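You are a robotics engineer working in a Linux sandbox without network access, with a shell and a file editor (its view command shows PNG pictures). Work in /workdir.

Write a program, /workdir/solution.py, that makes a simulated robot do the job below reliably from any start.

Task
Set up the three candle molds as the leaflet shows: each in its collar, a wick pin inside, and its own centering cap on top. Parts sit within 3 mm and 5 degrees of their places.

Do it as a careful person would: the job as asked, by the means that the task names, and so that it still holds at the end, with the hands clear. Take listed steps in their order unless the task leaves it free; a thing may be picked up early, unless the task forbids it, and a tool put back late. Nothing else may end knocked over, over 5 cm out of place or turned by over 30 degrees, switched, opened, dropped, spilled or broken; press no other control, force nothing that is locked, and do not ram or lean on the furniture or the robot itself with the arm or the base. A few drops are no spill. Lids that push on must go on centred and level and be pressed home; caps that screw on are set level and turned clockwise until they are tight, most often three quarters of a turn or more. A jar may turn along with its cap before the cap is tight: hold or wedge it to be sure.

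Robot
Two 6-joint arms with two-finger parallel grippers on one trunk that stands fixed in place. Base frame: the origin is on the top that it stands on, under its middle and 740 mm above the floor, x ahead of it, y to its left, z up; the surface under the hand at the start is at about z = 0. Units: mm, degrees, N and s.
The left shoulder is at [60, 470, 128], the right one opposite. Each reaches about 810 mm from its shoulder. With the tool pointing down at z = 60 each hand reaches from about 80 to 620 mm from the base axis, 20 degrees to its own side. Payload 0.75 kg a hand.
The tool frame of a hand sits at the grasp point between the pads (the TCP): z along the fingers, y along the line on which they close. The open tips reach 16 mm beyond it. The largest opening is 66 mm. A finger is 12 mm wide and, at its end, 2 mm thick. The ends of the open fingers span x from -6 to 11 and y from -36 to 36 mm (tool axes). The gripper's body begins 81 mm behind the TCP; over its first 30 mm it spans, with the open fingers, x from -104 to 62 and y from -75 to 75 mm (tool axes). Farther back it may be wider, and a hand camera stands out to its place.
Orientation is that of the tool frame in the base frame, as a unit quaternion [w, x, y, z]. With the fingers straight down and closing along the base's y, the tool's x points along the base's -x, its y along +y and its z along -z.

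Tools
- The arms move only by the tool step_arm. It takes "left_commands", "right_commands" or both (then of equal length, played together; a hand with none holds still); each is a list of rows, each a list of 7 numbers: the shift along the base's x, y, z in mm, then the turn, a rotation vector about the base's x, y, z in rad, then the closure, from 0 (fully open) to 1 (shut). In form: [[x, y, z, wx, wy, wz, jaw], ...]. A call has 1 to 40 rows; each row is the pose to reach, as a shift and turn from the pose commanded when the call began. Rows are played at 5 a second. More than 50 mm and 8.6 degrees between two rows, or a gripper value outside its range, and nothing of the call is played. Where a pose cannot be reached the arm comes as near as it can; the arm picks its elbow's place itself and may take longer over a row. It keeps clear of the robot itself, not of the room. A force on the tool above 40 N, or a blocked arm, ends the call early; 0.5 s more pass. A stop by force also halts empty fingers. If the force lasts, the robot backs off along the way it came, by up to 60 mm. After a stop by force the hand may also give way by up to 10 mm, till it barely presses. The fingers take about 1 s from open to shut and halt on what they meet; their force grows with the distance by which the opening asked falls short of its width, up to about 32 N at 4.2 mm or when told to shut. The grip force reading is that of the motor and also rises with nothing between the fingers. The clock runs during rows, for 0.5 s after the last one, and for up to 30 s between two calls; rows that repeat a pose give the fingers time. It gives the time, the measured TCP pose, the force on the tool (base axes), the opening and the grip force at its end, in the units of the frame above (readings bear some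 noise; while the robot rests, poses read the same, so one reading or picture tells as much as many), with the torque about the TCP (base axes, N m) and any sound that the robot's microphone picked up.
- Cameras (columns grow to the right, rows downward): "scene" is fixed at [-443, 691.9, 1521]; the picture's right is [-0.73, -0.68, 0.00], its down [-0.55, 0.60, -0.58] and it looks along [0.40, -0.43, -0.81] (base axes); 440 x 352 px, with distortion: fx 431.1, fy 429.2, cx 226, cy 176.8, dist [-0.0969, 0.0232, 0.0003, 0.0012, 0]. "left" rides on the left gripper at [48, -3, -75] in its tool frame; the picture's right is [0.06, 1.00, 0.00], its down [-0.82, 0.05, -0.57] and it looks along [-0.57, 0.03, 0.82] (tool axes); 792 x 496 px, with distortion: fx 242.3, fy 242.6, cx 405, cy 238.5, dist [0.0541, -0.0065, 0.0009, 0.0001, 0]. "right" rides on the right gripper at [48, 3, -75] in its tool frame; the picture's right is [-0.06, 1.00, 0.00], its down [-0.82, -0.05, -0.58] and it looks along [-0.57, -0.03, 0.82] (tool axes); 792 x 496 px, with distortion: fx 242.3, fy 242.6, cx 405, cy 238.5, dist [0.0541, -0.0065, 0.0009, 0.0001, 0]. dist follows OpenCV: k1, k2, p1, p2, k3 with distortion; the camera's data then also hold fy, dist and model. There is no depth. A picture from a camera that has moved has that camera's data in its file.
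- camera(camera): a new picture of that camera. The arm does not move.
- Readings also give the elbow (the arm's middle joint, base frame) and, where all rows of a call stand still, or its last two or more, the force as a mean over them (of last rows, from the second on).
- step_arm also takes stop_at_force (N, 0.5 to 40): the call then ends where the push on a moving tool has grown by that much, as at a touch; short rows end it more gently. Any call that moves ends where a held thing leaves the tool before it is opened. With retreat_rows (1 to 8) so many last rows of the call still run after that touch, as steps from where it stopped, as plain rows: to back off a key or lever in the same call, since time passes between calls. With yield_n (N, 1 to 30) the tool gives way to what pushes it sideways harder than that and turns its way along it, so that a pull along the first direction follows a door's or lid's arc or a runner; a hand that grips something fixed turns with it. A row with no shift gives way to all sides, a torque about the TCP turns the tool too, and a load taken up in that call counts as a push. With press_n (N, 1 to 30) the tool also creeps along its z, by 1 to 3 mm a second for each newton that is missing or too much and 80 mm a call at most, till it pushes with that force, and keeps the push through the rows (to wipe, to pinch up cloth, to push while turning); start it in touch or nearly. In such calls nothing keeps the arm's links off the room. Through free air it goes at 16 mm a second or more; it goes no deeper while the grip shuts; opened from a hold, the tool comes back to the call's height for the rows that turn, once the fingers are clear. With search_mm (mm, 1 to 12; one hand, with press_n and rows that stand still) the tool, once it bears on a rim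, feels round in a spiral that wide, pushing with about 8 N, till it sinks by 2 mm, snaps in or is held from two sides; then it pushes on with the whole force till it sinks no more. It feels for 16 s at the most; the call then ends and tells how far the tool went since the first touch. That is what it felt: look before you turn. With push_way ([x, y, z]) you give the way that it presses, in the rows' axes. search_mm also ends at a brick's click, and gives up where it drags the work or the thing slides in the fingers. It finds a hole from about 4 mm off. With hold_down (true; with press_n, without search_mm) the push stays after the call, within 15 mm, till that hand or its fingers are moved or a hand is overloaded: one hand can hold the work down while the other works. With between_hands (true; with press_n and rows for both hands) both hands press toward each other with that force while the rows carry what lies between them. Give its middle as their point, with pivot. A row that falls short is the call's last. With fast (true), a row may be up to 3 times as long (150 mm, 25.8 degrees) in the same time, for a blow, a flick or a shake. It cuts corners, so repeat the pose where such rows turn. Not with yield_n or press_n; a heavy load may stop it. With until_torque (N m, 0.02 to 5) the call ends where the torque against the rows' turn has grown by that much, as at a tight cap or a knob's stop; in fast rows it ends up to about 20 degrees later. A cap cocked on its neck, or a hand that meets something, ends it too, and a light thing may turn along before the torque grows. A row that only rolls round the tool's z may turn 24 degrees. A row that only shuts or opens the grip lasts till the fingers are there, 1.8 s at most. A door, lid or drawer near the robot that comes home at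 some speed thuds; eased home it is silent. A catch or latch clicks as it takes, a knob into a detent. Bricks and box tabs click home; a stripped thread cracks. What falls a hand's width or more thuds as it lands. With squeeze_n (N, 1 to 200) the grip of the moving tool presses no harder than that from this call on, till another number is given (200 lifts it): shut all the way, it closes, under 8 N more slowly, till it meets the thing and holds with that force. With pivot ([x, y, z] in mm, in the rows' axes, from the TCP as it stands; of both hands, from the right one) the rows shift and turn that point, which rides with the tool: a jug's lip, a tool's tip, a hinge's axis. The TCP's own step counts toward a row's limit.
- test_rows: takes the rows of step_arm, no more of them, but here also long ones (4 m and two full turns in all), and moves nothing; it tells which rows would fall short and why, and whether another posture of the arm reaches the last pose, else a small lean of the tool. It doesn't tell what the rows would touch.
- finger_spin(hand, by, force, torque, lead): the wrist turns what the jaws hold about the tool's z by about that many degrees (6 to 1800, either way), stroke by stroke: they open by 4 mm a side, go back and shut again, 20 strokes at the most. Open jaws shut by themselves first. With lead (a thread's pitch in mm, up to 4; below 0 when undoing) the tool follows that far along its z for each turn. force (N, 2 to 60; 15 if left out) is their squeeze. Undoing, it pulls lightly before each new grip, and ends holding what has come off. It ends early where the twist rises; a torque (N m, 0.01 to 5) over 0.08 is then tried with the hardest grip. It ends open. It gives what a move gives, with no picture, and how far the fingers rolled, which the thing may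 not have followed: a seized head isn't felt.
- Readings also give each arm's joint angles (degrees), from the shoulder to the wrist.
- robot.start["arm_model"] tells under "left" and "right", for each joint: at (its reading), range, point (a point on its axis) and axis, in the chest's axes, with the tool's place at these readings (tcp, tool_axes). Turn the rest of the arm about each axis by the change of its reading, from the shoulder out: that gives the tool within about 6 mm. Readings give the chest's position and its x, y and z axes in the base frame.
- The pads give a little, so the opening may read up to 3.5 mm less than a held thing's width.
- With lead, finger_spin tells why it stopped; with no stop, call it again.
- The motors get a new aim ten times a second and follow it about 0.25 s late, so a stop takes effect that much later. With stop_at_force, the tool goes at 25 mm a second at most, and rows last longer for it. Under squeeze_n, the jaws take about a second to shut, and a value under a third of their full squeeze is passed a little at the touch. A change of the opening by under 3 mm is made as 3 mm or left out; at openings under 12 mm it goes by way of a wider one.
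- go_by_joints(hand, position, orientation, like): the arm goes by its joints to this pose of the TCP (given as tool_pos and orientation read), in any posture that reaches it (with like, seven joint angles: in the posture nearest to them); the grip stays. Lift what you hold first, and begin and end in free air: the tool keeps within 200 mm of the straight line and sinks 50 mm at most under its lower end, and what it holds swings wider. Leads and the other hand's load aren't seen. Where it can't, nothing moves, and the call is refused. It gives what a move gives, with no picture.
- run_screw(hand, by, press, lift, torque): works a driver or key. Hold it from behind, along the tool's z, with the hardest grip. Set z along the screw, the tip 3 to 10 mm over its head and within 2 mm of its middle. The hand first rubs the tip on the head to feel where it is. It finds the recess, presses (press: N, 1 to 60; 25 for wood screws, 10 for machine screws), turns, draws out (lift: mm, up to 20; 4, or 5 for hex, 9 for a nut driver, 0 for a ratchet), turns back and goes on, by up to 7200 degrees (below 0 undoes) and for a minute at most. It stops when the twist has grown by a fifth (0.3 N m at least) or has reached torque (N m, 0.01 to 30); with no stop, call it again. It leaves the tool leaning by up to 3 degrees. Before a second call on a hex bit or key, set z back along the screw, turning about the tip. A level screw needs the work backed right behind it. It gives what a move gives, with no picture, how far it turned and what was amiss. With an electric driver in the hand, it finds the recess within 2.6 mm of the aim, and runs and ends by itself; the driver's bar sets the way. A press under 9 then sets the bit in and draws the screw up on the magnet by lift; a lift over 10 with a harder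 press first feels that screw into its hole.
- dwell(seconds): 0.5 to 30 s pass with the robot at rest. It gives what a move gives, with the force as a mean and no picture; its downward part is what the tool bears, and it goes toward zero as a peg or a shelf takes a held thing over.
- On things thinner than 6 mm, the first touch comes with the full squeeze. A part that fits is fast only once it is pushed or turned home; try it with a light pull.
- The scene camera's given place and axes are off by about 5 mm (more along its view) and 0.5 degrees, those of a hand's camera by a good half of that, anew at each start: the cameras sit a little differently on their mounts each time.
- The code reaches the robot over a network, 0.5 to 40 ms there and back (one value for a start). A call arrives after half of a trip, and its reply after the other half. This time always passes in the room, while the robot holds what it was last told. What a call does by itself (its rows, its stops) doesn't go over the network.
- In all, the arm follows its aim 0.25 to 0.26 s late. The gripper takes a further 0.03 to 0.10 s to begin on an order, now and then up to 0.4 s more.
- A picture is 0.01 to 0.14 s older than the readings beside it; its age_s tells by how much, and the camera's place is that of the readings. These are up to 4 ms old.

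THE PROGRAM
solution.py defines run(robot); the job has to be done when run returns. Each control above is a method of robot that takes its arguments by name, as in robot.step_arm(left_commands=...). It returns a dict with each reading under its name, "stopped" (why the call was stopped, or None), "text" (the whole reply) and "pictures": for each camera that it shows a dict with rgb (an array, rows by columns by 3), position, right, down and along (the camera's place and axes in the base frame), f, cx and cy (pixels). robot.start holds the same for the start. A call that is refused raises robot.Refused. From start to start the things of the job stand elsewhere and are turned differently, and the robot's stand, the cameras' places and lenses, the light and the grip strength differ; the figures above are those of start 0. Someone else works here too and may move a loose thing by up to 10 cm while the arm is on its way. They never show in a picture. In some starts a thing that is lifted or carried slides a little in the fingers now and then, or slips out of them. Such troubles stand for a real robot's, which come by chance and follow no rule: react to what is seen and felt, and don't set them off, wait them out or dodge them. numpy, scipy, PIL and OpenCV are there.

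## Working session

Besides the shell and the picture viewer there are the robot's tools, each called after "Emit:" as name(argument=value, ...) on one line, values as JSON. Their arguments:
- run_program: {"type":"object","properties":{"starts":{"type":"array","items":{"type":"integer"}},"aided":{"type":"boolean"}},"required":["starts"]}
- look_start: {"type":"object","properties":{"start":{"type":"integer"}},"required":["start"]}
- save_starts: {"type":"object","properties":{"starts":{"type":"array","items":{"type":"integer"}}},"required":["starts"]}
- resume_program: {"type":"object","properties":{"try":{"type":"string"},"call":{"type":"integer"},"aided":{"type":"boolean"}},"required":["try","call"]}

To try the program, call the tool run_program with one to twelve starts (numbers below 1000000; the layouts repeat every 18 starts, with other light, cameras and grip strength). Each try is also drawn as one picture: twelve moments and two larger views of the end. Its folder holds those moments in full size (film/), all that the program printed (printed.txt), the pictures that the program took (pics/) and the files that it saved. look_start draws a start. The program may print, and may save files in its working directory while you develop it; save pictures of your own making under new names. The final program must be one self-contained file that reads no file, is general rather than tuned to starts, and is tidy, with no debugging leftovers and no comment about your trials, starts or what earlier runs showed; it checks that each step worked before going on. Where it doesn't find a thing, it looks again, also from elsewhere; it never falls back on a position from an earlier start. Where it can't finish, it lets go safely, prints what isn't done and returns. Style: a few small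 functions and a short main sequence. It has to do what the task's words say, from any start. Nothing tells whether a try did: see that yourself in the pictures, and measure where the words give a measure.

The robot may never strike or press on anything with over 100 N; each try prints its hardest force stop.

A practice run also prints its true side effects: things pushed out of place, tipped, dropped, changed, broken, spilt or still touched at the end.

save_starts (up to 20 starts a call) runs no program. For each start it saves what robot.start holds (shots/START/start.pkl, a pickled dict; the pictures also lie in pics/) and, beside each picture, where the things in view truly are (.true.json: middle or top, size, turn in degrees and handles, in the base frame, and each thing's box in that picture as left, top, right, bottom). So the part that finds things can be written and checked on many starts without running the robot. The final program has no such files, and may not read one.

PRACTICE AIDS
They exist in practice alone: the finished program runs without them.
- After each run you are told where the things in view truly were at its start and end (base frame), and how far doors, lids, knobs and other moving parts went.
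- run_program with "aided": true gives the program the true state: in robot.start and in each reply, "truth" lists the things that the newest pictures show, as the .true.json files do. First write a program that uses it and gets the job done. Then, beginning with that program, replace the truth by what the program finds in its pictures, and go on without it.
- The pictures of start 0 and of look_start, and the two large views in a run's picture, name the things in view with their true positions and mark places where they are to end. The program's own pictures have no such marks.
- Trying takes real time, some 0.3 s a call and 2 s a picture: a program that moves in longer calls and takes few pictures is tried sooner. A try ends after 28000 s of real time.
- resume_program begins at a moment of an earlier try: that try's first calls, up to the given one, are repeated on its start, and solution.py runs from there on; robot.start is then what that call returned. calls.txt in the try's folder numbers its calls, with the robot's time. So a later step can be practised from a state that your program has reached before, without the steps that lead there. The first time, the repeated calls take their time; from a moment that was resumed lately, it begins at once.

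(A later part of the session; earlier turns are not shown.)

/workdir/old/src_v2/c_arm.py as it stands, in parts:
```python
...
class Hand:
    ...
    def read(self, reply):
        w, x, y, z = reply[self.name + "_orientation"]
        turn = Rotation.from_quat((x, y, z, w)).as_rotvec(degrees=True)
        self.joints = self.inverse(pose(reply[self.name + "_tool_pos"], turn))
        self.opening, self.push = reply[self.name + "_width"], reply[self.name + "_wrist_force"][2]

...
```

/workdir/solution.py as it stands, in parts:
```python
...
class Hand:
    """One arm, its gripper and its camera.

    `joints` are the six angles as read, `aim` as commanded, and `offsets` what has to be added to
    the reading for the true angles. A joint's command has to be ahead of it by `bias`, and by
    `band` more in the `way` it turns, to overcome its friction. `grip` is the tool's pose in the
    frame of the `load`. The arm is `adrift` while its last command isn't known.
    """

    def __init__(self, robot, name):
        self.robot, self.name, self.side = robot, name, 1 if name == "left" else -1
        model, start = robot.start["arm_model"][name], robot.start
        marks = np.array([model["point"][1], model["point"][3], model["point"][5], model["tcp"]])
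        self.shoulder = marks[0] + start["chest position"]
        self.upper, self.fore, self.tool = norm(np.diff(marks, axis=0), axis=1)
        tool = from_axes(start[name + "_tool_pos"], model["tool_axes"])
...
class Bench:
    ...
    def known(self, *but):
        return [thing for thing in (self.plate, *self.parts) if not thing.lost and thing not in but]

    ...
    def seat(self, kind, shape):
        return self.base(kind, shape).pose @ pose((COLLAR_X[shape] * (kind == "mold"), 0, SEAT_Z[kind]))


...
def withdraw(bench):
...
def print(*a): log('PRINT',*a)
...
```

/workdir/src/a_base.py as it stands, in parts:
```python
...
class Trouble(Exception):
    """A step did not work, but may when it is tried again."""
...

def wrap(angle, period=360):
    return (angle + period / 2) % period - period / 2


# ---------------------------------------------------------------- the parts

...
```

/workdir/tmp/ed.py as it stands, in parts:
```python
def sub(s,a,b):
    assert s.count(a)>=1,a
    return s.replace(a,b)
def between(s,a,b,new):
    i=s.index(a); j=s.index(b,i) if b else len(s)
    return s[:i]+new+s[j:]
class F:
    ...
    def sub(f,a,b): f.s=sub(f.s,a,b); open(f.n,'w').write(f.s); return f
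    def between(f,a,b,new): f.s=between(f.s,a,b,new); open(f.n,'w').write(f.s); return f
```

```bash
cd /workdir && cat src/e_job.py
```

```text
# ---------------------------------------------------------------- the bench

SEAT_Z = {"mold": 10, "pin": 4, "cap": 59}
LIFT = {"mold": 11, "pin": 62, "cap": 46}
RIM = {"mold": 11, "pin": 62, "cap": 7}
SLANTS = {"mold": ((5, 18, 4), (25, 90, 4)), "pin": ((5, 18, 4), (25, 95, 4)),
          "cap": ((5, 30, 5), (15, 64, 20), (45, 180, 3))}
LOOKOUTS = ((8, 250), (-15, 380), (-40, 250), (-40, 380), (-65, 380), (-90, 250))
OFFSET_SPREAD = np.array([2, 0.6, 0.7, 3, 1.3, 2.3])


class Bench:
    """The two hands and what is known of the things on the table."""

    def __init__(self, robot):
        self.hands = [Hand(robot, name) for name in ("left", "right")]
        self.hands[1].other, self.hands[0].other = self.hands
        self.plate = Thing("plate")
        self.parts = [Thing(kind, "round" if kind == "pin" else shape) for kind in SEAT_Z for shape in SIDES]
        self.fixed = posts(self.hands)

    def known(self, *but):
        return [thing for thing in (self.plate, *self.parts) if not thing.lost and thing not in but]

    def obstacles(self, *but):
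        return np.concatenate([self.fixed, *map(outline_from_above, self.known(*but))])

    def stack(self, shape):
        """The parts that are already in place at a collar."""
        return [part for part in self.parts if part.seat == shape]

    def filled(self, kind, shape):
        return any(part.kind == kind for part in self.stack(shape))

    def vacancies(self, part):
        """The collars at which a part would be the next to go in."""
        return [shape for shape in (SIDES if part.kind == "pin" else [part.shape])
                if not part.seat and len(self.stack(shape)) == list(SEAT_Z).index(part.kind)]

    def base(self, kind, shape):
        """What a part is set into or onto."""
        return self.plate if kind == "mold" else self.parts[list(SIDES).index(shape)]

    def seat(self, kind, shape):
        return self.base(kind, shape).pose @ pose((COLLAR_X[shape] * (kind == "mold"), 0, SEAT_Z[kind]))


def cross(bench, hand, goal):
    if hand.adrift:
        hand.wake()
    hand.move(*route(hand, goal, bench.obstacles(hand.load)), pace=14 if hand.load else 28)


def park(bench, hand):
    if strides(hand.pose, lookout(hand, *LOOKOUTS[0]), 40, 20) > 1:
        cross(bench, hand, lookout(hand, *LOOKOUTS[0]))


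def travel(bench, hand, goal):
    """Take a hand to a tool pose, with the other hand out of its way."""
    park(bench, hand.other)
    cross(bench, hand, goal)


def look_from(bench, hand, goals):
    """Pictures from those of these tool poses that the hand gets to."""
    views = []
    for goal in goals:
        with suppress(Trouble):
            travel(bench, hand, goal)
            views.append(hand.look())
    return views


def look_round(bench, place):
    """Pictures of a place from all round it, by the nearer hand as far as it can."""
    views = []
    for hand in sorted(bench.hands, key=lambda hand: norm((place - hand.shoulder)[:2])):
        tools = [hand.drawn_in(station(hand, place * (1, 1, 0) + (0, 0, 215), yaw=yaw) @ pose((0, 110 * side, 0)))
                 for yaw, side in ((-60, 1), (0, 1), (60, 1), (60, -1), (0, -1), (-60, -1))]
        if len(views) < 5:
            views += look_from(bench, hand, [tool for tool in tools if strain(hand, tool, -1) < np.inf
                                             and headroom(tool, GRIPPER, bench.fixed, 25) < 0])
    return views


def unhidden(bench, view, thing):
    """A mask of the pixels where nothing taller hides a thing."""
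    return view.clear([other for other in bench.known(thing) if top(other) > top(thing) + 1])


def measure(bench, view, thing, doubt):
    """The pose in which a picture shows a thing, near where it is expected."""
    for scale in (1, 2.5):
        quality, seen = fit(view, thing, thing.pose, scale * np.array(doubt), unhidden(bench, view, thing), 3)
        if quality > 0.35:
            return seen
    raise Trouble(f"the {thing} is not where it should be")


def measure_load(view):
    """Correct the grip from a picture; the load may have slid or swung between the fingers."""
    hand, part, mask = view.hand, view.hand.load, view.clear()
    fits = [fit(view, part, part.pose, (2, 2, 2, 2), mask, 3)]
    if fits[0][0] < 0.46:
        for x, z, swing in product((-14, -7, 0, 7, 14), (-8, 0, 8), range(-33, 34, 11)):
            guess = hand.pose @ pose(PAD + (x, 0, z), (0, swing, 0)) @ pose(-PAD) @ inv(hand.grip)
            fits.append(fit(view, part, guess, (3, 3, 4, 3), mask, 1))
    scores = [Outline(view, part, place, mask).support() / (1 + ramp(lean(inv(part.pose) @ place), 4, 11))
              for _, place in fits]
    quality, place = fits[np.argmax([1.15 * scores[0], *scores[1:]])]
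    if quality < 0.3:
        raise Trouble(f"the {part} can't be made out between the fingers")
    part.pose = fit(view, part, place, (2, 2, 2, 2), mask)[1]
    hand.grip = inv(part.pose) @ hand.pose


def move_plate(bench, place):
    """Note a new pose of the plate, and of all that stands on it."""
    for thing in (*(part for part in bench.parts if part.seat), bench.plate):
        thing.pose = place @ inv(bench.plate.pose) @ thing.pose


def find_plate(bench):
    """Look for the plate again, after it has been moved."""
    plate = bench.plate
    views = look_round(bench, plate.pose[:3, 3])
    for _, guess in candidates(views, plate, plate.pose[:2, 3], (280, 280), 1) if views else ():
        guess = guess @ spin(180 * (guess[:3, 0] @ plate.pose[:3, 0] < 0))
        quality, place = max((fit(view, plate, guess, (6, 3, 1, 3), view.clear(), 3) for view in views), key=first)
        if quality > 0.3:
            move_plate(bench, place)


def measure_seat(bench, view, kind, shape):
    """Correct the plate from a picture, and give a seat's pose. A load may hide the plate or the mold."""
    seen = False
    with suppress(Trouble):
        move_plate(bench, measure(bench, view, bench.plate, (2.5, 2, 0.6, 1)))
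        seen = True
    if kind != "mold":
        mold = bench.base(kind, shape)
        guess, mask = nearest_turn(mold, bench.seat("mold", shape)), unhidden(bench, view, mold)
        close, wide = (fit(view, mold, guess, (shift, 0.5, 0.15, 0.5), mask) for shift in (0.5, 2.5))
        quality, mold.pose = wide if wide[0] > close[0] + 0.1 else close
        seen = seen or quality > 0.35
    if not seen:
        raise Trouble("the plate is not where it should be")
    return bench.seat(kind, shape)


def nearest_turn(part, place):
    return min((place @ turn for turn in turns(part)), key=lambda turned: norm(gap(turned, part.pose)[3:]))


def evidence(bench, view, part, shape):
    """How well a picture fits a part in its seat."""
    guess = nearest_turn(part, bench.seat(part.kind, shape))
    doubt = (1.3, 1.5, 0.5, 1) if part.kind == "pin" else (1.5, 2, 1, 25 if part.shape == "round" else 2)
    quality, seen = fit(view, Thing(part.kind, part.shape, guess, shape), guess, doubt, view.clear(), 3)
    crown = rise(HEIGHT[part.kind])
    off = as_step(inv(guess @ crown) @ seen @ crown)
    return quality * (max(norm(off[:2]), abs(off[2]), norm(off[3:5])) < 2.9)


def confirm(bench, views, part, shape):
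    """Note whether the better half of the pictures shows a part in its seat, a cap with the pin through its hub."""
    parts = [part] + [pin for pin in bench.stack(shape) if pin.kind == "pin" and part.kind == "cap"]
    crown, scores = rise(HEIGHT[part.kind]), []
    for view in views:
        if view.at(view.clear(), (bench.seat(part.kind, shape) @ crown)[None, None, :3, 3]).all():
            with suppress(Trouble):
                measure_seat(bench, view, part.kind, shape)
                scores.append([evidence(bench, view, each, shape) for each in parts])
    score = np.sort(scores, 0)[len(scores) // 2:].mean(0).min() if scores else 0
    part.seat, part.lost = None, score < (0.2 if part.kind == "pin" else 0.39)
    if not part.lost:
        part.pose, part.seat = nearest_turn(part, bench.seat(part.kind, shape)), shape
    return part.seat


# ---------------------------------------------------------------- the survey

def calibrate_camera(view):
    """Find how a camera sits on its mount from the fingers in its picture."""
    hand, fingers = view.hand, Thing("fingers", view.opening)
    quality, tool = fit(view, fingers, hand.pose, (3, 3, 0.25, 0.25), view.clear(fingers=False), tries=5)
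    if quality > 0.6:
        hand.eye = inv(tool) @ view.pose


def adjust(bench, sights):
    """Find the joint offsets and the plate's pose that best explain these fits of the plate."""
    seen = [(view, inv(view.pose) @ place) for view, place in sights]

    def errors(values):
        for hand, shares in zip(bench.hands, values[3:].reshape(2, 6)):
            hand.offsets = shares * OFFSET_SPREAD
        bench.plate.pose, bench.plate.lost = pose((*values[:2], 0), (0, 0, values[2])), False
        misses = [as_step(inv(bench.plate.pose) @ view.pose @ place) for view, place in seen]
        return np.r_[values[3:], np.ravel(np.array(misses) / (1.5, 1.5, 1.5, 0.6, 0.4, 0.3))]

    start = np.r_[sights[0][1][:2, 3], heading(sights[0][1]), np.zeros(12)]
    errors(least_squares(errors, start, loss="soft_l1", f_scale=2).x)


def calibrate_arms(bench, views):
    """Find the plate, and calibrate both arms on it."""
    plate, fits = bench.plate, []
    for view in views:
        for _, guess in candidates([view], plate, (220, 0), (350, 450), 1):
            fits.append(max(((*fit(view, plate, guess @ spin(yaw), (6, 12, 3, 3), view.clear(), 3), view)
                             for yaw in (0, 180)), key=first))
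    fits = sorted((found for found in fits if found[0] > 0.4), key=first, reverse=True)
    if fits:
        adjust(bench, [(view, place) for _, place, view in fits if strides(place, fits[0][1], 70, 12) < 1])
        fits = [(*fit(view, plate, plate.pose, (2, 2, 1, 1), view.clear(), 3), view) for view in views]
        adjust(bench, [(view, place) for quality, place, view in fits if quality > 0.75 * max(map(first, fits))
                       or quality > 0.45])


def find_parts(bench, views):
    for part in bench.parts:
        place = identify(views, part, bench.known())
        part.pose, part.lost = (bench.plate.pose, True) if place is None else (place, False)


def survey(bench):
    """Calibrate cameras and arms, and find the plate, the parts and what stands in the way."""
    for hand in bench.hands:
        hand.wake()
        hand.move(hand.drawn_in(rise(270 - hand.pose[2, 3]) @ hand.pose), pace=25)
    for hand in bench.hands:
        park(bench, hand)
        calibrate_camera(hand.look())
    views = []
    for shift in (0, 10, 18):
        if bench.plate.lost:
            for hand in bench.hands:
                views += look_from(bench, hand, [lookout(hand, angle - shift, radius) for angle, radius in LOOKOUTS])
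            calibrate_arms(bench, views)
    if bench.plate.lost:
        raise GiveUp("the plate was not found")
    points, shoulders = scenery(views), np.array([hand.shoulder[:2] for hand in bench.hands])
    bench.fixed = np.r_[bench.fixed, points[norm(points[:, None, :2] - shoulders, axis=2).min(1) > 260]]
    for hand in bench.hands[::-1]:
        views += look_from(bench, hand, [station(hand, apply(bench.plate.pose, (x, 0, 175)), yaw=yaw)
                                         for x, yaw in ((-60, -25), (60, 25))])
    calibrate_arms(bench, views)
    find_parts(bench, views)


def search(bench, part):
    """Look for a lost part: where it was last seen, then all over the table. It may be in a seat."""
    last, best = part.pose[:3, 3], (0.26, None)
    regions = [np.array([x, y, 0]) for x, y in product((130, 400), (-450, -150, 150, 450))]
    for near in [last, *sorted(regions, key=lambda region: norm(region - last))]:
        for closer in (False, True):
            views = look_round(bench, near)
            if any(confirm(bench, views, part, shape) for shape in bench.vacancies(part)):
                return
            quality, place = locate(views, part, near, bench.known()) if views else (0, None)
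            if quality < 0.14:
                break
            best = max(best, (quality, place), key=first)
            if closer or norm((place[:3, 3] - near)[:2]) < 90:
                break
            near = place[:3, 3]
        if best[0] > 0.4:
            break
    if best[1] is None:
        raise GiveUp(f"the {part} was not found")
    part.pose, part.lost = best[1], False


# ---------------------------------------------------------------- handling

def ease(bench, part, place, lift, points):
    """The cost of holding a part at a place, by hand and style."""
    return np.array([[best_turn(hand, part, place, grip, lift, points)[0] + cost / 2
                      for cost, grip in styles(part)] for hand in bench.hands])


def rests(bench, part, points):
    """Poses on the bare table in which to let go of a part, each with a cost.

    A toppled part may also be let go aslant, so that it tips onto its foot, or be laid down anew.
    As a last resort, a held part is put down leaning as it does.
    """
    spots = np.mgrid[60:500:20, -300:301:20, 0:1].reshape(3, -1).T
    spots = sorted(spots, key=lambda spot: max(norm(spot - hand.shoulder) for hand in bench.hands))
    room = KDTree(points[:, :2]).query(np.array(spots)[:, :2])[0]
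    tight, roomy = (np.compress(room > least, spots, 0) for least in (55, 80))
    options = [(0, pose(spot)) for spot in (*tight[:60:2], *tight[60::25])]
    held = any(hand.load is part for hand in bench.hands)
    for cost, angle, height in SLANTS[part.kind] * toppled(part) + ((60, lean(part.pose), 3),) * held:
        slant = pose(turn=(0, angle, 0)) @ spin(30 * (str(part) == "hexagon mold"))
        slant = rise(height - corners_of(part, slant)[:, 2].min()) @ slant
        options += [(cost, pose(spot, (0, 0, 100 * index)) @ slant) for index, spot in enumerate(roomy[:120:3])]
    return options


def plan(bench, part, shape):
    """The cheapest way to a part's seat: its cost, the hand and style, and a rest on the way, if needed."""
    seat, points = bench.seat(part.kind, shape), bench.obstacles(part)
    taking = ease(bench, part, part.pose, 35, points)
    landing = ease(bench, part, seat, LIFT[part.kind] + 15, bench.obstacles(part, *bench.stack(shape)))
    options = [((taking + landing).min() + 1000 * toppled(part), taking + landing, None)]
    if options[0][0] > 14:
        for cost, rest in rests(bench, part, points):
            stop = ease(bench, part, rest, 35, points)
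            cost += 8 + (norm(gap(part.pose, rest)[:3]) + norm(gap(rest, seat)[:3])) / 200
            options.append((cost + (taking + stop).min() + (0 if toppled(part) else (stop + landing).min()),
                            taking + stop, rest))
    cost, costs, rest = min(options, key=first)
    hand, style = np.unravel_index(costs.argmin(), costs.shape)
    return cost, part, bench.hands[hand], styles(part)[style][1], rest


def backed(hand, tool, distance):
    return hand.drawn_in(tool @ rise(-distance))


def overhang(part, grip):
    """How far a held part reaches back from the fingertips."""
    return PAD[2] - corners_of(part, inv(grip))[:, 2].min()


def pick(bench, hand, part, style):
    """Take hold of a part, looking again till it is seen where the hand expects it."""
    above = overhang(part, style)
    turn = best_turn(hand, part, part.pose, style, 35, bench.obstacles(part))[1]
    hand.failures.append(part.pose @ turn @ style)
    travel(bench, hand, backed(hand, part.pose @ turn @ style, above + 45))
    part.lost = True
    for look in range(4):
        expected = part.pose
        part.pose = measure(bench, hand.look(), part, (3, 1.5, 0.8 if lean(part.pose) < 3 else 2, 3))
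        if look and strides(expected, part.pose, 3, 4) < 1:
            break
        hand.move(backed(hand, part.pose @ turn @ style, above + 12), pace=14)
    hand.settle(backed(hand, part.pose @ turn @ style, above + 6))
    hand.settle(part.pose @ turn @ style)
    hand.set_jaws(0)
    if not -2.6 < hand.opening - (ROD if part.kind == "pin" else WIDTH[part.kind]) < 9:
        raise Trouble(f"the fingers missed the {part}")
    hand.load, hand.grip, part.lost = part, inv(part.pose) @ hand.pose, False
    hand.failures.pop()
    hand.move(hand.drawn_in(rise(15) @ hand.pose))
    measure_load(hand.look())


def approach(bench, hand, place, lift, points):
    """Carry the load to above a place, and give the turn in which it is to land there."""
    turn = best_turn(hand, hand.load, place, hand.grip, lift, points)[1]
    if turn is None:
        raise Trouble(f"the {hand.load} can't be set down as it is held")
    travel(bench, hand, hand.drawn_in(rise(lift + 7) @ place @ turn @ hand.grip))
    return turn


def release(hand):
    part = hand.load
    hand.set_jaws(OPEN)
    hand.load = None
    hand.move(backed(hand, hand.pose, overhang(part, hand.grip) + 35), pace=12)


def set_down(bench, hand, rest):
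    part, upright = hand.load, lean(rest) < 1
    turn = approach(bench, hand, rest, 10, bench.obstacles(part))
    measure_load(hand.look())
    landing = rest @ turn @ hand.grip
    hand.settle(rise(4 * upright) @ landing)
    if upright:
        hand.dip(landing[2, 3] - 8)
    release(hand)
    part.lost = True


def lower_in(bench, hand, shape):
    """Line the load up over its seat and lower it in."""
    part, kind = hand.load, hand.load.kind
    turn = approach(bench, hand, bench.seat(kind, shape), LIFT[kind] + 15, bench.obstacles(part, *bench.stack(shape)))
    hand.failures.append(bench.seat(kind, shape) @ turn @ hand.grip)
    view = hand.look()
    measure_load(view)
    try:
        seat = measure_seat(bench, view, kind, shape)
    except Trouble:
        find_plate(bench)
        raise
    landing = seat @ turn @ hand.grip
    if kind == "cap":
        hand.settle(rise(LIFT[kind] + 4) @ landing)
    hand.settle(hand.true_pose(hand.swung(hand.inverse(rise(RIM[kind]) @ landing) - hand.offsets, 7)))
    hand.trim(apply(seat, (0, 0, RIM[kind])), 0.6 if kind == "pin" else 1)
    if kind == "pin":
        if hand.dip(landing[2, 3] + RIM[kind] - 6) > 2.5:
            raise Trouble(f"the {part} did not go in")
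        hand.move(rise(6) @ landing, pace=4)
    for stuck in (False, True):
        if stuck:
            hand.wiggle()
        if hand.dip(landing[2, 3] - 4) - 4 < {"mold": 2.2, "pin": 8, "cap": 3}[kind]:
            hand.failures.pop()
            return
    raise Trouble(f"the {part} did not go all the way down")


def insert(bench, hand, shape):
    part = hand.load
    for tries_left in (3, 2, 1, 0):
        try:
            lower_in(bench, hand, shape)
            break
        except Trouble as trouble:
            print(trouble)
            if not (tries_left and hand.load):
                raise
    release(hand)
    if not confirm(bench, [hand.look()], part, shape):
        raise Trouble(f"the {part} does not sit right")


def free(bench, hand):
    """Get a hand empty, open and clear, whatever it was doing."""
    if hand.load:
        part, points = hand.load, bench.obstacles(hand.load)
        set_down(bench, hand, min(rests(bench, part, points), key=lambda option: option[0]
                                  + best_turn(hand, part, option[1], hand.grip, 10, points)[0]
                                  + norm(gap(option[1], part.pose)[:3]) / 100)[1])
    elif hand.jaw or hand.pose[2, 3] < 130:
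        hand.set_jaws(OPEN)
        hand.move(backed(hand, hand.pose, 50), pace=12)


def strokes(bench, part):
    """The ways to push a part toward open table: each a cost, a hand and a line of tool poses."""
    own, points = outline_from_above(part), bench.obstacles(part)
    middle, tall = corners_of(part).mean(0), KDTree(points[points[:, 2] > own[:, 2].min() + 5, :2])
    slants = product((-10, 10, 30), range(-120, 121, 40))
    for hand, (tilt, yaw), angle, back, length in product(bench.hands, slants, range(0, 360, 20), (-8, 20, 45, 65), (50, 110)):
        way = spin(angle)[:3, 0]
        start = station(hand, (middle - back * way) * (1, 1, 0) + (0, 0, 22), tilt, yaw) @ pose((-PAD[0], 0, 0))
        line = [pose(step * way) @ start for step in range(0, length + 1, 10)]
        if strain(hand, line[-1], 60) < np.inf:
            lift = max(0, headroom(start, SHUT, own, 4), *(headroom(tool, SHUT, points, 3) for tool in line))
            line = [rise(lift) @ tool for tool in line]
            push = 10 * np.maximum.accumulate([headroom(tool, SHUT[:1], own, 0) > 6 for tool in line]).sum()
            room = tall.query(middle[:2] + np.outer(np.linspace(0, push, 5), way[:2]))[0].clip(0, 80)
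            if push > 20 and strain(hand, start, 60) < np.inf:
                yield lift - room.sum() + norm(middle + push * way - (270, 0, 0)) / 6, hand, line


def shove(bench, part):
    """Push a part that is too hemmed in to be gripped into the open, with the fingers shut."""
    _, hand, line = min(strokes(bench, part), key=first, default=(0, None, None))
    if hand is None:
        raise GiveUp(f"no hand can move the {part}")
    travel(bench, hand, hand.drawn_in(rise(140 - line[0][2, 3]) @ line[0]))
    hand.set_jaws(0)
    part.lost = True
    hand.settle(rise(25) @ line[0])
    hand.settle(line[0])
    hand.move(line[-1], pace=4)
    hand.move(line[-2], hand.drawn_in(rise(140 - line[0][2, 3]) @ line[-2]))
    hand.set_jaws(OPEN)


def attempt(bench, shape):
    """Take the next step toward filling a seat: find a lost part, or move one."""
    for part in bench.parts:
        if part.lost:
            return search(bench, part)
    parts = [part for part in bench.parts if shape in bench.vacancies(part)]
    cost, part, hand, style, rest = min((plan(bench, part, shape) for part in parts), key=first)
    if cost == np.inf:
        return shove(bench, part)
    standing = not toppled(part)
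    pick(bench, hand, part, style)
    if rest is None:
        return insert(bench, hand, shape)
    set_down(bench, hand, rest)
    if standing:
        part.pose, part.lost = measure(bench, hand.look(), part, (3, 3, 2, 3)), False


def install(bench, kind, shape):
    troubled = False
    for _ in range(16):
        try:
            for hand in bench.hands * troubled:
                free(bench, hand)
            if bench.filled(kind, shape):
                return
            troubled = False
            attempt(bench, shape)
        except Trouble as trouble:
            print(trouble)
            troubled = True
    raise GiveUp(f"gave up on the {kind} at the {shape} collar")


def inspect(bench):
    """Whether all caps still sit on their molds, each with a pin through its hub."""
    views = look_round(bench, bench.plate.pose[:3, 3])
    return all([confirm(bench, views, part, part.shape) for part in bench.parts if part.kind == "cap"])


def withdraw(bench):
    for hand in bench.hands:
        with suppress(Trouble):
            free(bench, hand)
        with suppress(Trouble):
            if hand.load:
                hand.dip(0)
                release(hand)
            park(bench, hand)


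def run(robot):
    bench = Bench(robot)
    try:
        survey(bench)
        for _ in range(3):
            for kind, shape in product(SEAT_Z, SIDES):
                install(bench, kind, shape)
            if inspect(bench):
                break
    except (Trouble, GiveUp) as trouble:
        print(trouble)
    withdraw(bench)
    missing = [str(part) for part in bench.parts if not part.seat]
    print("Not in place: " + ", ".join(missing) if missing else "All three molds are set up.")
```

```bash
cd /workdir && cat build.sh dev.py fin.py flow.sh sec.sh tmp/ed.py
```

```text
cat src/a_base.py src/b_vision.py src/c_arm.py src/d_plan.py src/e_job.py > solution.py
[ "$1" = final ] || cat dev.py >> solution.py
python3 -m py_compile solution.py


# ======== dev only ========
import pickle as _pk, os as _os, copy as _cp, traceback as _tb, time as _tm, builtins as _bi
np.set_printoptions(suppress=True, precision=1, linewidth=200)
_LOG=open('log.txt','w'); _fits=[]; _n=[0]; _t=[0]; _calls=[0]; _truth={}; _depth=[0]; _T0=_tm.time(); _aim=[None]
def log(*a): _LOG.write(f'{_t[0]:6.1f} c{_calls[0]:<4}'+'  '*_depth[0]+' '.join(f'{x:.2f}' if isinstance(x,float) else str(x) for x in a)+'\n'); _LOG.flush()
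def print(*a): log('PRINT',*a)
_K=int(_os.getcwd().split('start')[-1]) if 'start' in _os.getcwd() else -1
_look=Hand.look; _fit=fit; _run=run; _call=Hand.call
_hands=set()
def _l(self):
    _hands.add(self)
    v=_look(self); _n[0]+=1; _fits.append(dict(n=-_n[0],ctx='truth',truth=_last[0])); _calls[0]+=1; v.n=_n[0]; log('[pic',v.n,self.name,']',truth()); return v
Hand.look=_l
def _c(self,control,aim,**k):
    def ctl(**k):
        _calls[0]+=1; r=control(**k); _t[0]=r['t']
        for line in r['text'].split('\n'):
            if 'short' in line or 'sound' in line or 'heard' in line or 'stopped' in line: log('!!',line)
        return r
    _call(self,ctl,aim,**k)
    if _aim[0] is not None and self.load: log('.',gap(_aim[0],self.load.pose),'F',self.push,'w',self.opening)
Hand.call=_c
def fit(view,thing,guess,doubt,mask,*a,**k):
    out=_fit(view,thing,guess,doubt,mask,*a,**k)
    if hasattr(view,'n') and _ctx[-1]!='locate':
        h=view.hand
        _fits.append(dict(n=view.n,hand=h.name,cam=view.pose,eye=h.eye,opening=view.opening,kind=thing.kind,shape=thing.shape,seat=thing.seat,guess=guess,doubt=doubt,mask=cv2.imencode('.png',(mask>0).astype(np.uint8))[1],out=out,held=thing is h.load,ctx=_ctx[-1]))
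        if _ctx[-1] not in('calibrate_arms','find_parts','locate') and tuple(doubt)!=(3,3,4,3): log('fit',thing,'held' if thing is h.load else '',thing.seat or '','q',float(out[0]),gap(guess,out[1]))
    return out
_ctx=['']
def _wrap(name,show=lambda *a:(),after=lambda r,*a:()):
    f=globals()[name]
    def g(*a,**k):
        log(name.upper(),*show(*a)); _depth[0]+=1; _ctx.append(name); t=_tm.time()
        try:
            r=f(*a,**k); x=after(r,*a)
            if x or _tm.time()-t>8: log('->',*x,f'({_tm.time()-t:.0f}s)')
            return r
        except Trouble as e: log('TROUBLE',e); raise
        finally: _depth[0]-=1; _ctx.pop(); _aim[0]=None if name in('lower_in','set_down') else _aim[0]
    globals()[name]=g
_wrap('calibrate_arms',after=lambda r,b,v:(None if b.plate.pose is None else as_step(b.plate.pose),*[h.offsets for h in b.hands]))
_wrap('find_parts',after=lambda r,b,*a:[f'{p}:{None if p.lost else p.pose[:3,3].round()}' for p in b.parts if not p.seat])
_wrap('pick',lambda b,h,p,s:(h.name,p,p.pose[:3,3]),lambda r,b,h,p,s:('width',h.opening))
_wrap('confirm',lambda b,v,p,s:(p,s),lambda r,*a:(r,)); _wrap('lower_in'); _wrap('shove',lambda b,p:(p,p.pose[:3,3])); _wrap('find_plate'); _wrap('free',lambda b,h:(h.name,h.load)); _wrap('inspect',after=lambda r,b:(r,)); _wrap('locate',after=lambda r,*a:(float(r[0]),r[1][:3,3],float(lean(r[1])))); _wrap('insert',lambda b,h,s:(h.name,h.load,s)); _wrap('set_down',lambda b,h,s:(h.name,h.load,s[:3,3])); _wrap('search',lambda b,p:(p,p.pose[:3,3]))
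_wrap('plan',lambda b,p,s:(p,s),lambda r,*a:(float(r[0]),r[2].name,float(lean(r[3]@DOWN)),None if r[4] is None else (r[4][:3,3],round(lean(r[4])))))
def _m(name):
    f=getattr(Hand,name)
    def g(self,*a,**k):
        if name=='trim': _aim[0]=pose(a[0])@spin(heading(self.load.pose))
        if _aim[0] is not None: log(name)
        r=f(self,*a,**k)
        if name=='dip': log('dip ->',float(r),'F',self.push)
        if name=='settle': log('settled',gap(a[0],self.pose))
        return r
    setattr(Hand,name,g)
for _k in('wiggle','trim','dip','settle','set_jaws'): _m(_k)
_last=[None]
def truth(odd=True):
    return '; '.join(f"{x['name']} {x['centre']} t{x['tilt']} y{x['yaw']}" for x in (_last[0] or []) if not odd or (x['name'] not in('leaflet','pouring plate') and (x['tilt']>2 or x['foot_top_z'][0] not in(0,10,14,69)) and not any(h.load and h.load.kind in x['name'] and norm(h.load.pose[:2,3]-x['centre'][:2])<15 for h in _hands)))
def run(robot):
    _cam=robot.camera
    class R:
        def __getattr__(s,k): return getattr(robot,k)
        def camera(s,**k):
            r=_cam(**k); _last[0]=r.get('truth'); return r
    try: globals().get('experiment',_run)(R())
    except Exception: log(_tb.format_exc()); _bi.print(_tb.format_exc()[-100:])
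    finally: _pk.dump(_fits,open('fits.pkl','wb')); log('END real',_tm.time()-_T0)
"""fin.py RUN : per start, final verdict from last truths + trouble prints"""
import sys,glob,pickle,re,numpy as np
for d in sorted(glob.glob(f'runs/{sys.argv[1]}_start*'),key=lambda f:int(f.split('start')[1])):
    L=open(d+'/log.txt').read().split('\n')
    P=[re.sub(r'^\s*[\d.]+ (c\d+)\s+PRINT (the )?',r'\1 ',l) for l in L if 'PRINT' in l or 'Error' in l]
    P=[p for i,p in enumerate(P) if not i or p!=P[i-1]]
    T=[e['truth'] for e in pickle.load(open(d+'/fits.pkl','rb')) if e['ctx']=='truth' and e['truth']]
    best=max(T[-5:][::-1],key=len) if T else []
    z={'mold':43,'pin':65,'cap':77}; ok=sum(abs(x['centre'][2]-z[x['name'].split()[-1]])<=1 and x['tilt']<=2 for x in best if x['name'].split()[-1] in z)
    print(d.split('start')[1],f'{ok}/9',[l.split()[-1][:4] for l in L if 'END real' in l],' | '.join(p.replace('did not go all the way down','stall').replace('slipped from the fingers','SLIP').replace('is not where it should be','GONE').replace('All three molds are set up.','DONE')[:70] for p in P))
# flow.sh RUN : coarse story of a run
grep -E "PRINT|SHOVE|SEARCH|LOCATE|SET_DOWN|INSERT|PICK|INSPECT|FREE|Error|-> [0-9.]+ \[|!!" runs/$1/log.txt | grep -v -E "LOCATE$|FREE \w+ None" | sed -E 's/^ *[0-9.]+ //; s/ +/ /g; s/\.[0-9]([] ])/\1/g' | cut -c1-${2:-110}
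sec () 
{ 
    awk -v a=$2 -v b=$3 '{c=substr($0,9,5)+0} c>=a&&c<=b' runs/$1/log.txt | grep -v -E " (trim|dip|settle|set_jaws|LOWER_IN)$" | cut -c8-${4:-120}
}
def sub(s,a,b):
    assert s.count(a)>=1,a
    return s.replace(a,b)
def between(s,a,b,new):
    i=s.index(a); j=s.index(b,i) if b else len(s)
    return s[:i]+new+s[j:]
class F:
    def __init__(f,n): f.n=n if '.' in n else 'src/'+dict(a='a_base',b='b_vision',c='c_arm',d='d_plan',e='e_job')[n]+'.py'; f.s=open(f.n).read()
    def sub(f,a,b): f.s=sub(f.s,a,b); open(f.n,'w').write(f.s); return f
    def between(f,a,b,new): f.s=between(f.s,a,b,new); open(f.n,'w').write(f.s); return f
```

```bash
cd /workdir; . ./sec.sh; sec 038_start125 293 302 150; echo; sec 038_start139 262 270 150; echo; sec 038_start139 308 315 150; echo; sec 038_start141 172 180 150; echo; sec 038_start141 325 332 150; echo; sec 038_start145 266 273 150
```

```text
c293     . [ 0.9 -0.3 -7.2  0.6 -0.1  0.1] F 4.20 w 54.00
c294     . [ 1.  -0.5 -7.3  0.6 -0.2  0.1] F 6.30 w 54.00
c295     . [ 1.  -0.5 -7.3  0.6 -0.1  0.1] F 7.80 w 54.00
c295     dip -> 3.73 F 7.80
c295     -> (45s)
c299   [pic 58 left ] 
c299   CONFIRM square cap square
c299     fit plate   q 0.79 [-0.2 -0.9 -0.2  0.   0.  -0.1]
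c299     fit square mold  square q 0.17 [-0.3  0.1  0.   0.   0.   0.1]
c299     fit square mold  square q 0.18 [-0.3  0.5  0.   0.   0.   0. ]
c299     fit square cap  square q 0.46 [ 0.4 -0.2  1.  -0.6 -0.6  0.4]
c299     fit pin  square q 0.37 [-0.2 -0.6  1.3  0.1  0.  -0. ]
c299     -> None (0s)
c299   TROUBLE the square cap does not sit right
c299 PRINT the square cap does not sit right
c299 FREE left None
c299 FREE right None
c299 SEARCH square cap [254.5 -94.   68.6]
c302   [pic 59 right ] 

c262     . [-0.   1.5 -6.   0.5  0.2  0.1] F 1.20 w 54.90
c263     . [-0.   1.4 -6.3  0.5  0.2  0.1] F 3.60 w 54.90
c264     . [ 0.6  0.7 -6.6  0.4  0.   0.1] F 7.80 w 54.90
c264     dip -> 4.37 F 7.80
c264     -> (33s)
c268   [pic 54 left ] 
c268   CONFIRM round cap round
c268     fit plate   q 0.76 [ 0.2 -0.2 -0.2 -0.  -0.1  0. ]
c268     fit round mold  round q 0.00 [-0. -0. -0. -0.  0.  0.]
c268     fit round mold  round q 0.00 [-0. -0. -0. -0.  0.  0.]
c268     fit round cap  round q 0.60 [-0.4  0.9  1.2 -0.3  0.   0.5]
c268     fit pin  round q 0.37 [-0.2  0.   0.2  0.  -0.1 -0. ]
c268     -> None (0s)
c268   TROUBLE the round cap does not sit right
c268 PRINT the round cap does not sit right
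c268 FREE left None
c268 FREE right None
c268 SEARCH round cap [291.5  57.7  68.3]
c270   [pic 55 left ] 

c308     . [-0.2  0.6 -6.   0.5  0.7  0.1] F 4.00 w 54.00
c309     . [-0.   0.2 -6.1  0.2  0.6  0.1] F 7.60 w 54.00
c309     dip -> 4.90 F 7.60
c309     -> (53s)
c313   [pic 65 left ] 
c313   CONFIRM square cap square
c313     fit plate   q 0.74 [-0.1 -0.2  0.1  0.3  0.   0.1]
c313     fit square mold  square q 0.00 [ 0.  0.  0. -0.  0. -0.]
c313     fit square mold  square q 0.00 [ 0.  0.  0. -0.  0. -0.]
c313     fit square cap  square q 0.46 [-0.4  0.3  1.  -0.5 -0.2  0.2]
c313     fit pin  square q 0.35 [-0.4 -0.   0.5  0.  -0.1  0. ]
c313     -> None (0s)
c313   TROUBLE the square cap does not sit right
c313 PRINT the square cap does not sit right
c313 FREE left None
c313 FREE right None
c313 SEARCH square cap [295.6 -41.8  66.4]

c172     . [ -0.9   2.4 -62.6   0.5   1.1  -0.1] F 2.50 w 2.80
c173     . [ -1.    2.4 -62.7   0.5   1.1  -0.1] F 7.00 w 2.80
c174     . [ -1.    2.4 -62.7   0.5   1.1  -0.1] F 12.40 w 2.80
c174     dip -> 3.27 F 12.40
c174     -> (31s)
c178   [pic 43 left ] 
c178   CONFIRM pin round
c178     fit plate   q 0.73 [ 0.   0.5  0.2 -0.  -0.2  0. ]
c178     fit round mold  round q 0.66 [-0.1  0.2 -0.2  0.  -0.  -0.1]
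c178     fit round mold  round q 0.66 [-0.2  0.2 -0.1  0.  -0.  -0.1]
c178     fit pin  round q 0.18 [ 0.4  0.5  0.4 -0.2  0.1  0. ]
c178     -> None (0s)
c178   TROUBLE the pin does not sit right
c178 PRINT the pin does not sit right
c178 FREE left None
c178 FREE right None
c178 SEARCH pin [240.7 165.2  12.4]
c180   [pic 44 left ] 

c325     . [ 0.3  0.2 -6.9  0.5  0.4 -0. ] F 3.70 w 54.40
c326     . [ 0.4 -0.  -7.1  0.4  0.2  0.1] F 5.80 w 54.40
c326     dip -> 3.94 F 5.80
c326     -> (40s)
c330   [pic 74 left ] 
c330   CONFIRM hexagon cap hexagon
c330     fit plate   q 0.64 [ 0.2  0.6 -0.4 -0.   0.   0.1]
c330     fit hexagon mold  hexagon q 0.06 [-0.3  0.   0.   0.   0.   0.1]
c330     fit hexagon mold  hexagon q 0.18 [-1.   3.7 -0.   0.   0.   0. ]
c330     fit hexagon cap  hexagon q 0.54 [ 0.7 -3.9  0.5  0.  -0.2 -0.1]
c330     fit pin  hexagon q 0.30 [-0.2 -0.1  0.3  0.1 -0.2 -0. ]
c330     -> None (0s)
c330   TROUBLE the hexagon cap does not sit right
c330 PRINT the hexagon cap does not sit right
c330 FREE left None
c332 FREE right None
c332 SEARCH hexagon cap [266.4 -37.8  68. ]

c266     . [-1.   1.6 -6.   1.   0.5 -0.1] F 2.80 w 54.20
c267     . [-0.9  1.1 -6.5  0.9  0.6 -0. ] F 7.10 w 54.20
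c267     dip -> 4.50 F 7.10
c267     -> (26s)
c271   [pic 59 left ] 
c271   CONFIRM round cap round
c271     fit plate   q 0.73 [ 0.6 -0.6  0.4 -0.1 -0.   0.1]
c271     fit round mold  round q 0.00 [-0. -0. -0. -0.  0. -0.]
c271     fit round mold  round q 0.00 [-0. -0. -0. -0.  0. -0.]
c271     fit round cap  round q 0.65 [-0.1  0.2  0.8 -0.4 -0.   0.5]
c271     fit pin  round q 0.36 [-0.2 -0.5  1.   0.2 -0.   0. ]
c271     -> None (0s)
c271   TROUBLE the round cap does not sit right
c271 PRINT the round cap does not sit right
c271 FREE left None
c273 FREE right None
c273 SEARCH round cap [259.1  61.8  68.6]
```

```bash
cd /workdir && cat > tmp/e1.py <<'EOF'
exec(open('tmp/ed.py').read())
F('a').between('def wrap(angle','# ---------------------------------------------------------------- the parts','')
F('c').sub('''frame of the `load`. The arm is `adrift` while its last command isn't known.
''','''frame of the `load`. The arm is `adrift` while its last command isn't known. `failures` are
    the tool poses at which something went wrong, and `other` is the second hand.
''')
F('e').sub('quality, mold.pose = wide if wide[0] > close[0] + 0.1 else close','quality, mold.pose = wide if wide[0] > max(close[0] + 0.1, 0.3) else close') \
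 .sub('''    """Note whether the better half of the pictures shows a part in its seat, a cap with the pin through its hub."""
''','''    """Note whether the better half of the pictures shows a part in its seat.

    A cap counts only with the pin through its hub.
    """
''') \
 .sub('''    slants = product((-10, 10, 30), range(-120, 121, 40))
    for hand, (tilt, yaw), angle, back, length in product(bench.hands, slants, range(0, 360, 20), (-8, 20, 45, 65), (50, 110)):
''','''    postures = product(bench.hands, (-10, 10, 30), range(-120, 121, 40))
    for (hand, tilt, yaw), angle, back, length in product(postures, range(0, 360, 20), (-8, 20, 45, 65), (50, 110)):
''') \
 .sub('raise Trouble(f"the {part} does not sit right")','raise Trouble(f"the {part} is not clearly seen in its seat")') \
 .sub('''        print(trouble)
    withdraw(bench)
    missing = [str(part) for part in bench.parts if not part.seat]
    print("Not in place: " + ", ".join(missing) if missing else "All three molds are set up.")''','''        print(trouble)
    finally:
        withdraw(bench)
        missing = [str(part) for part in bench.parts if not part.seat]
        print("Not in place: " + ", ".join(missing) if missing else "All three molds are set up.")''')
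EOF
python3 tmp/e1.py && sh build.sh final && awk 'length>118{print FILENAME": "FNR": "length}' solution.py; python3 -m pyflakes solution.py 2>&1 | head; python3 - <<'EOF'
import ast,re
s=open('/workdir/solution.py').read()
t=ast.parse(s)
names=[n.name for n in ast.walk(t) if isinstance(n,(ast.FunctionDef,ast.ClassDef))]+[x.id for n in t.body if isinstance(n,ast.Assign) for x in n.targets if isinstance(x,ast.Name)]+[a.asname or a.name for n in t.body if isinstance(n,(ast.Import,ast.ImportFrom)) for a in n.names]
print([n for n in names if len(re.findall(r'\b'+n+r'\b',s))<2], len(names))
EOF
sed -i "s/.replace('is not where it should be','GONE')/.replace('is not where it should be','GONE').replace('is not clearly seen in its seat','?')/" fin.py; sh build.sh; sed -n 80,92p src/a_base.py
```

```text
solution.py: 182: 119
solution.py: 535: 119
python3.13: No module named pyflakes
['run', '__str__'] 194

def heading(matrix):
    return np.degrees(np.arctan2(matrix[1, 0], matrix[0, 0]))


def lean(matrix):
    """The angle between a pose's z axis and the vertical."""
    return np.degrees(np.arccos(np.clip(matrix[2, 2], -1, 1)))


def first(option):
    return option[0]
```

```bash
cd /workdir; sed -n 88,98p src/a_base.py
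```

```text
def first(option):
    return option[0]


# ---------------------------------------------------------------- the parts

SIDES = {"round": 24, "square": 4, "hexagon": 6}
PERIOD = {"round": 7.5, "square": 90, "hexagon": 60}
COLLAR_X = {"round": -100, "square": 0, "hexagon": 100}
```

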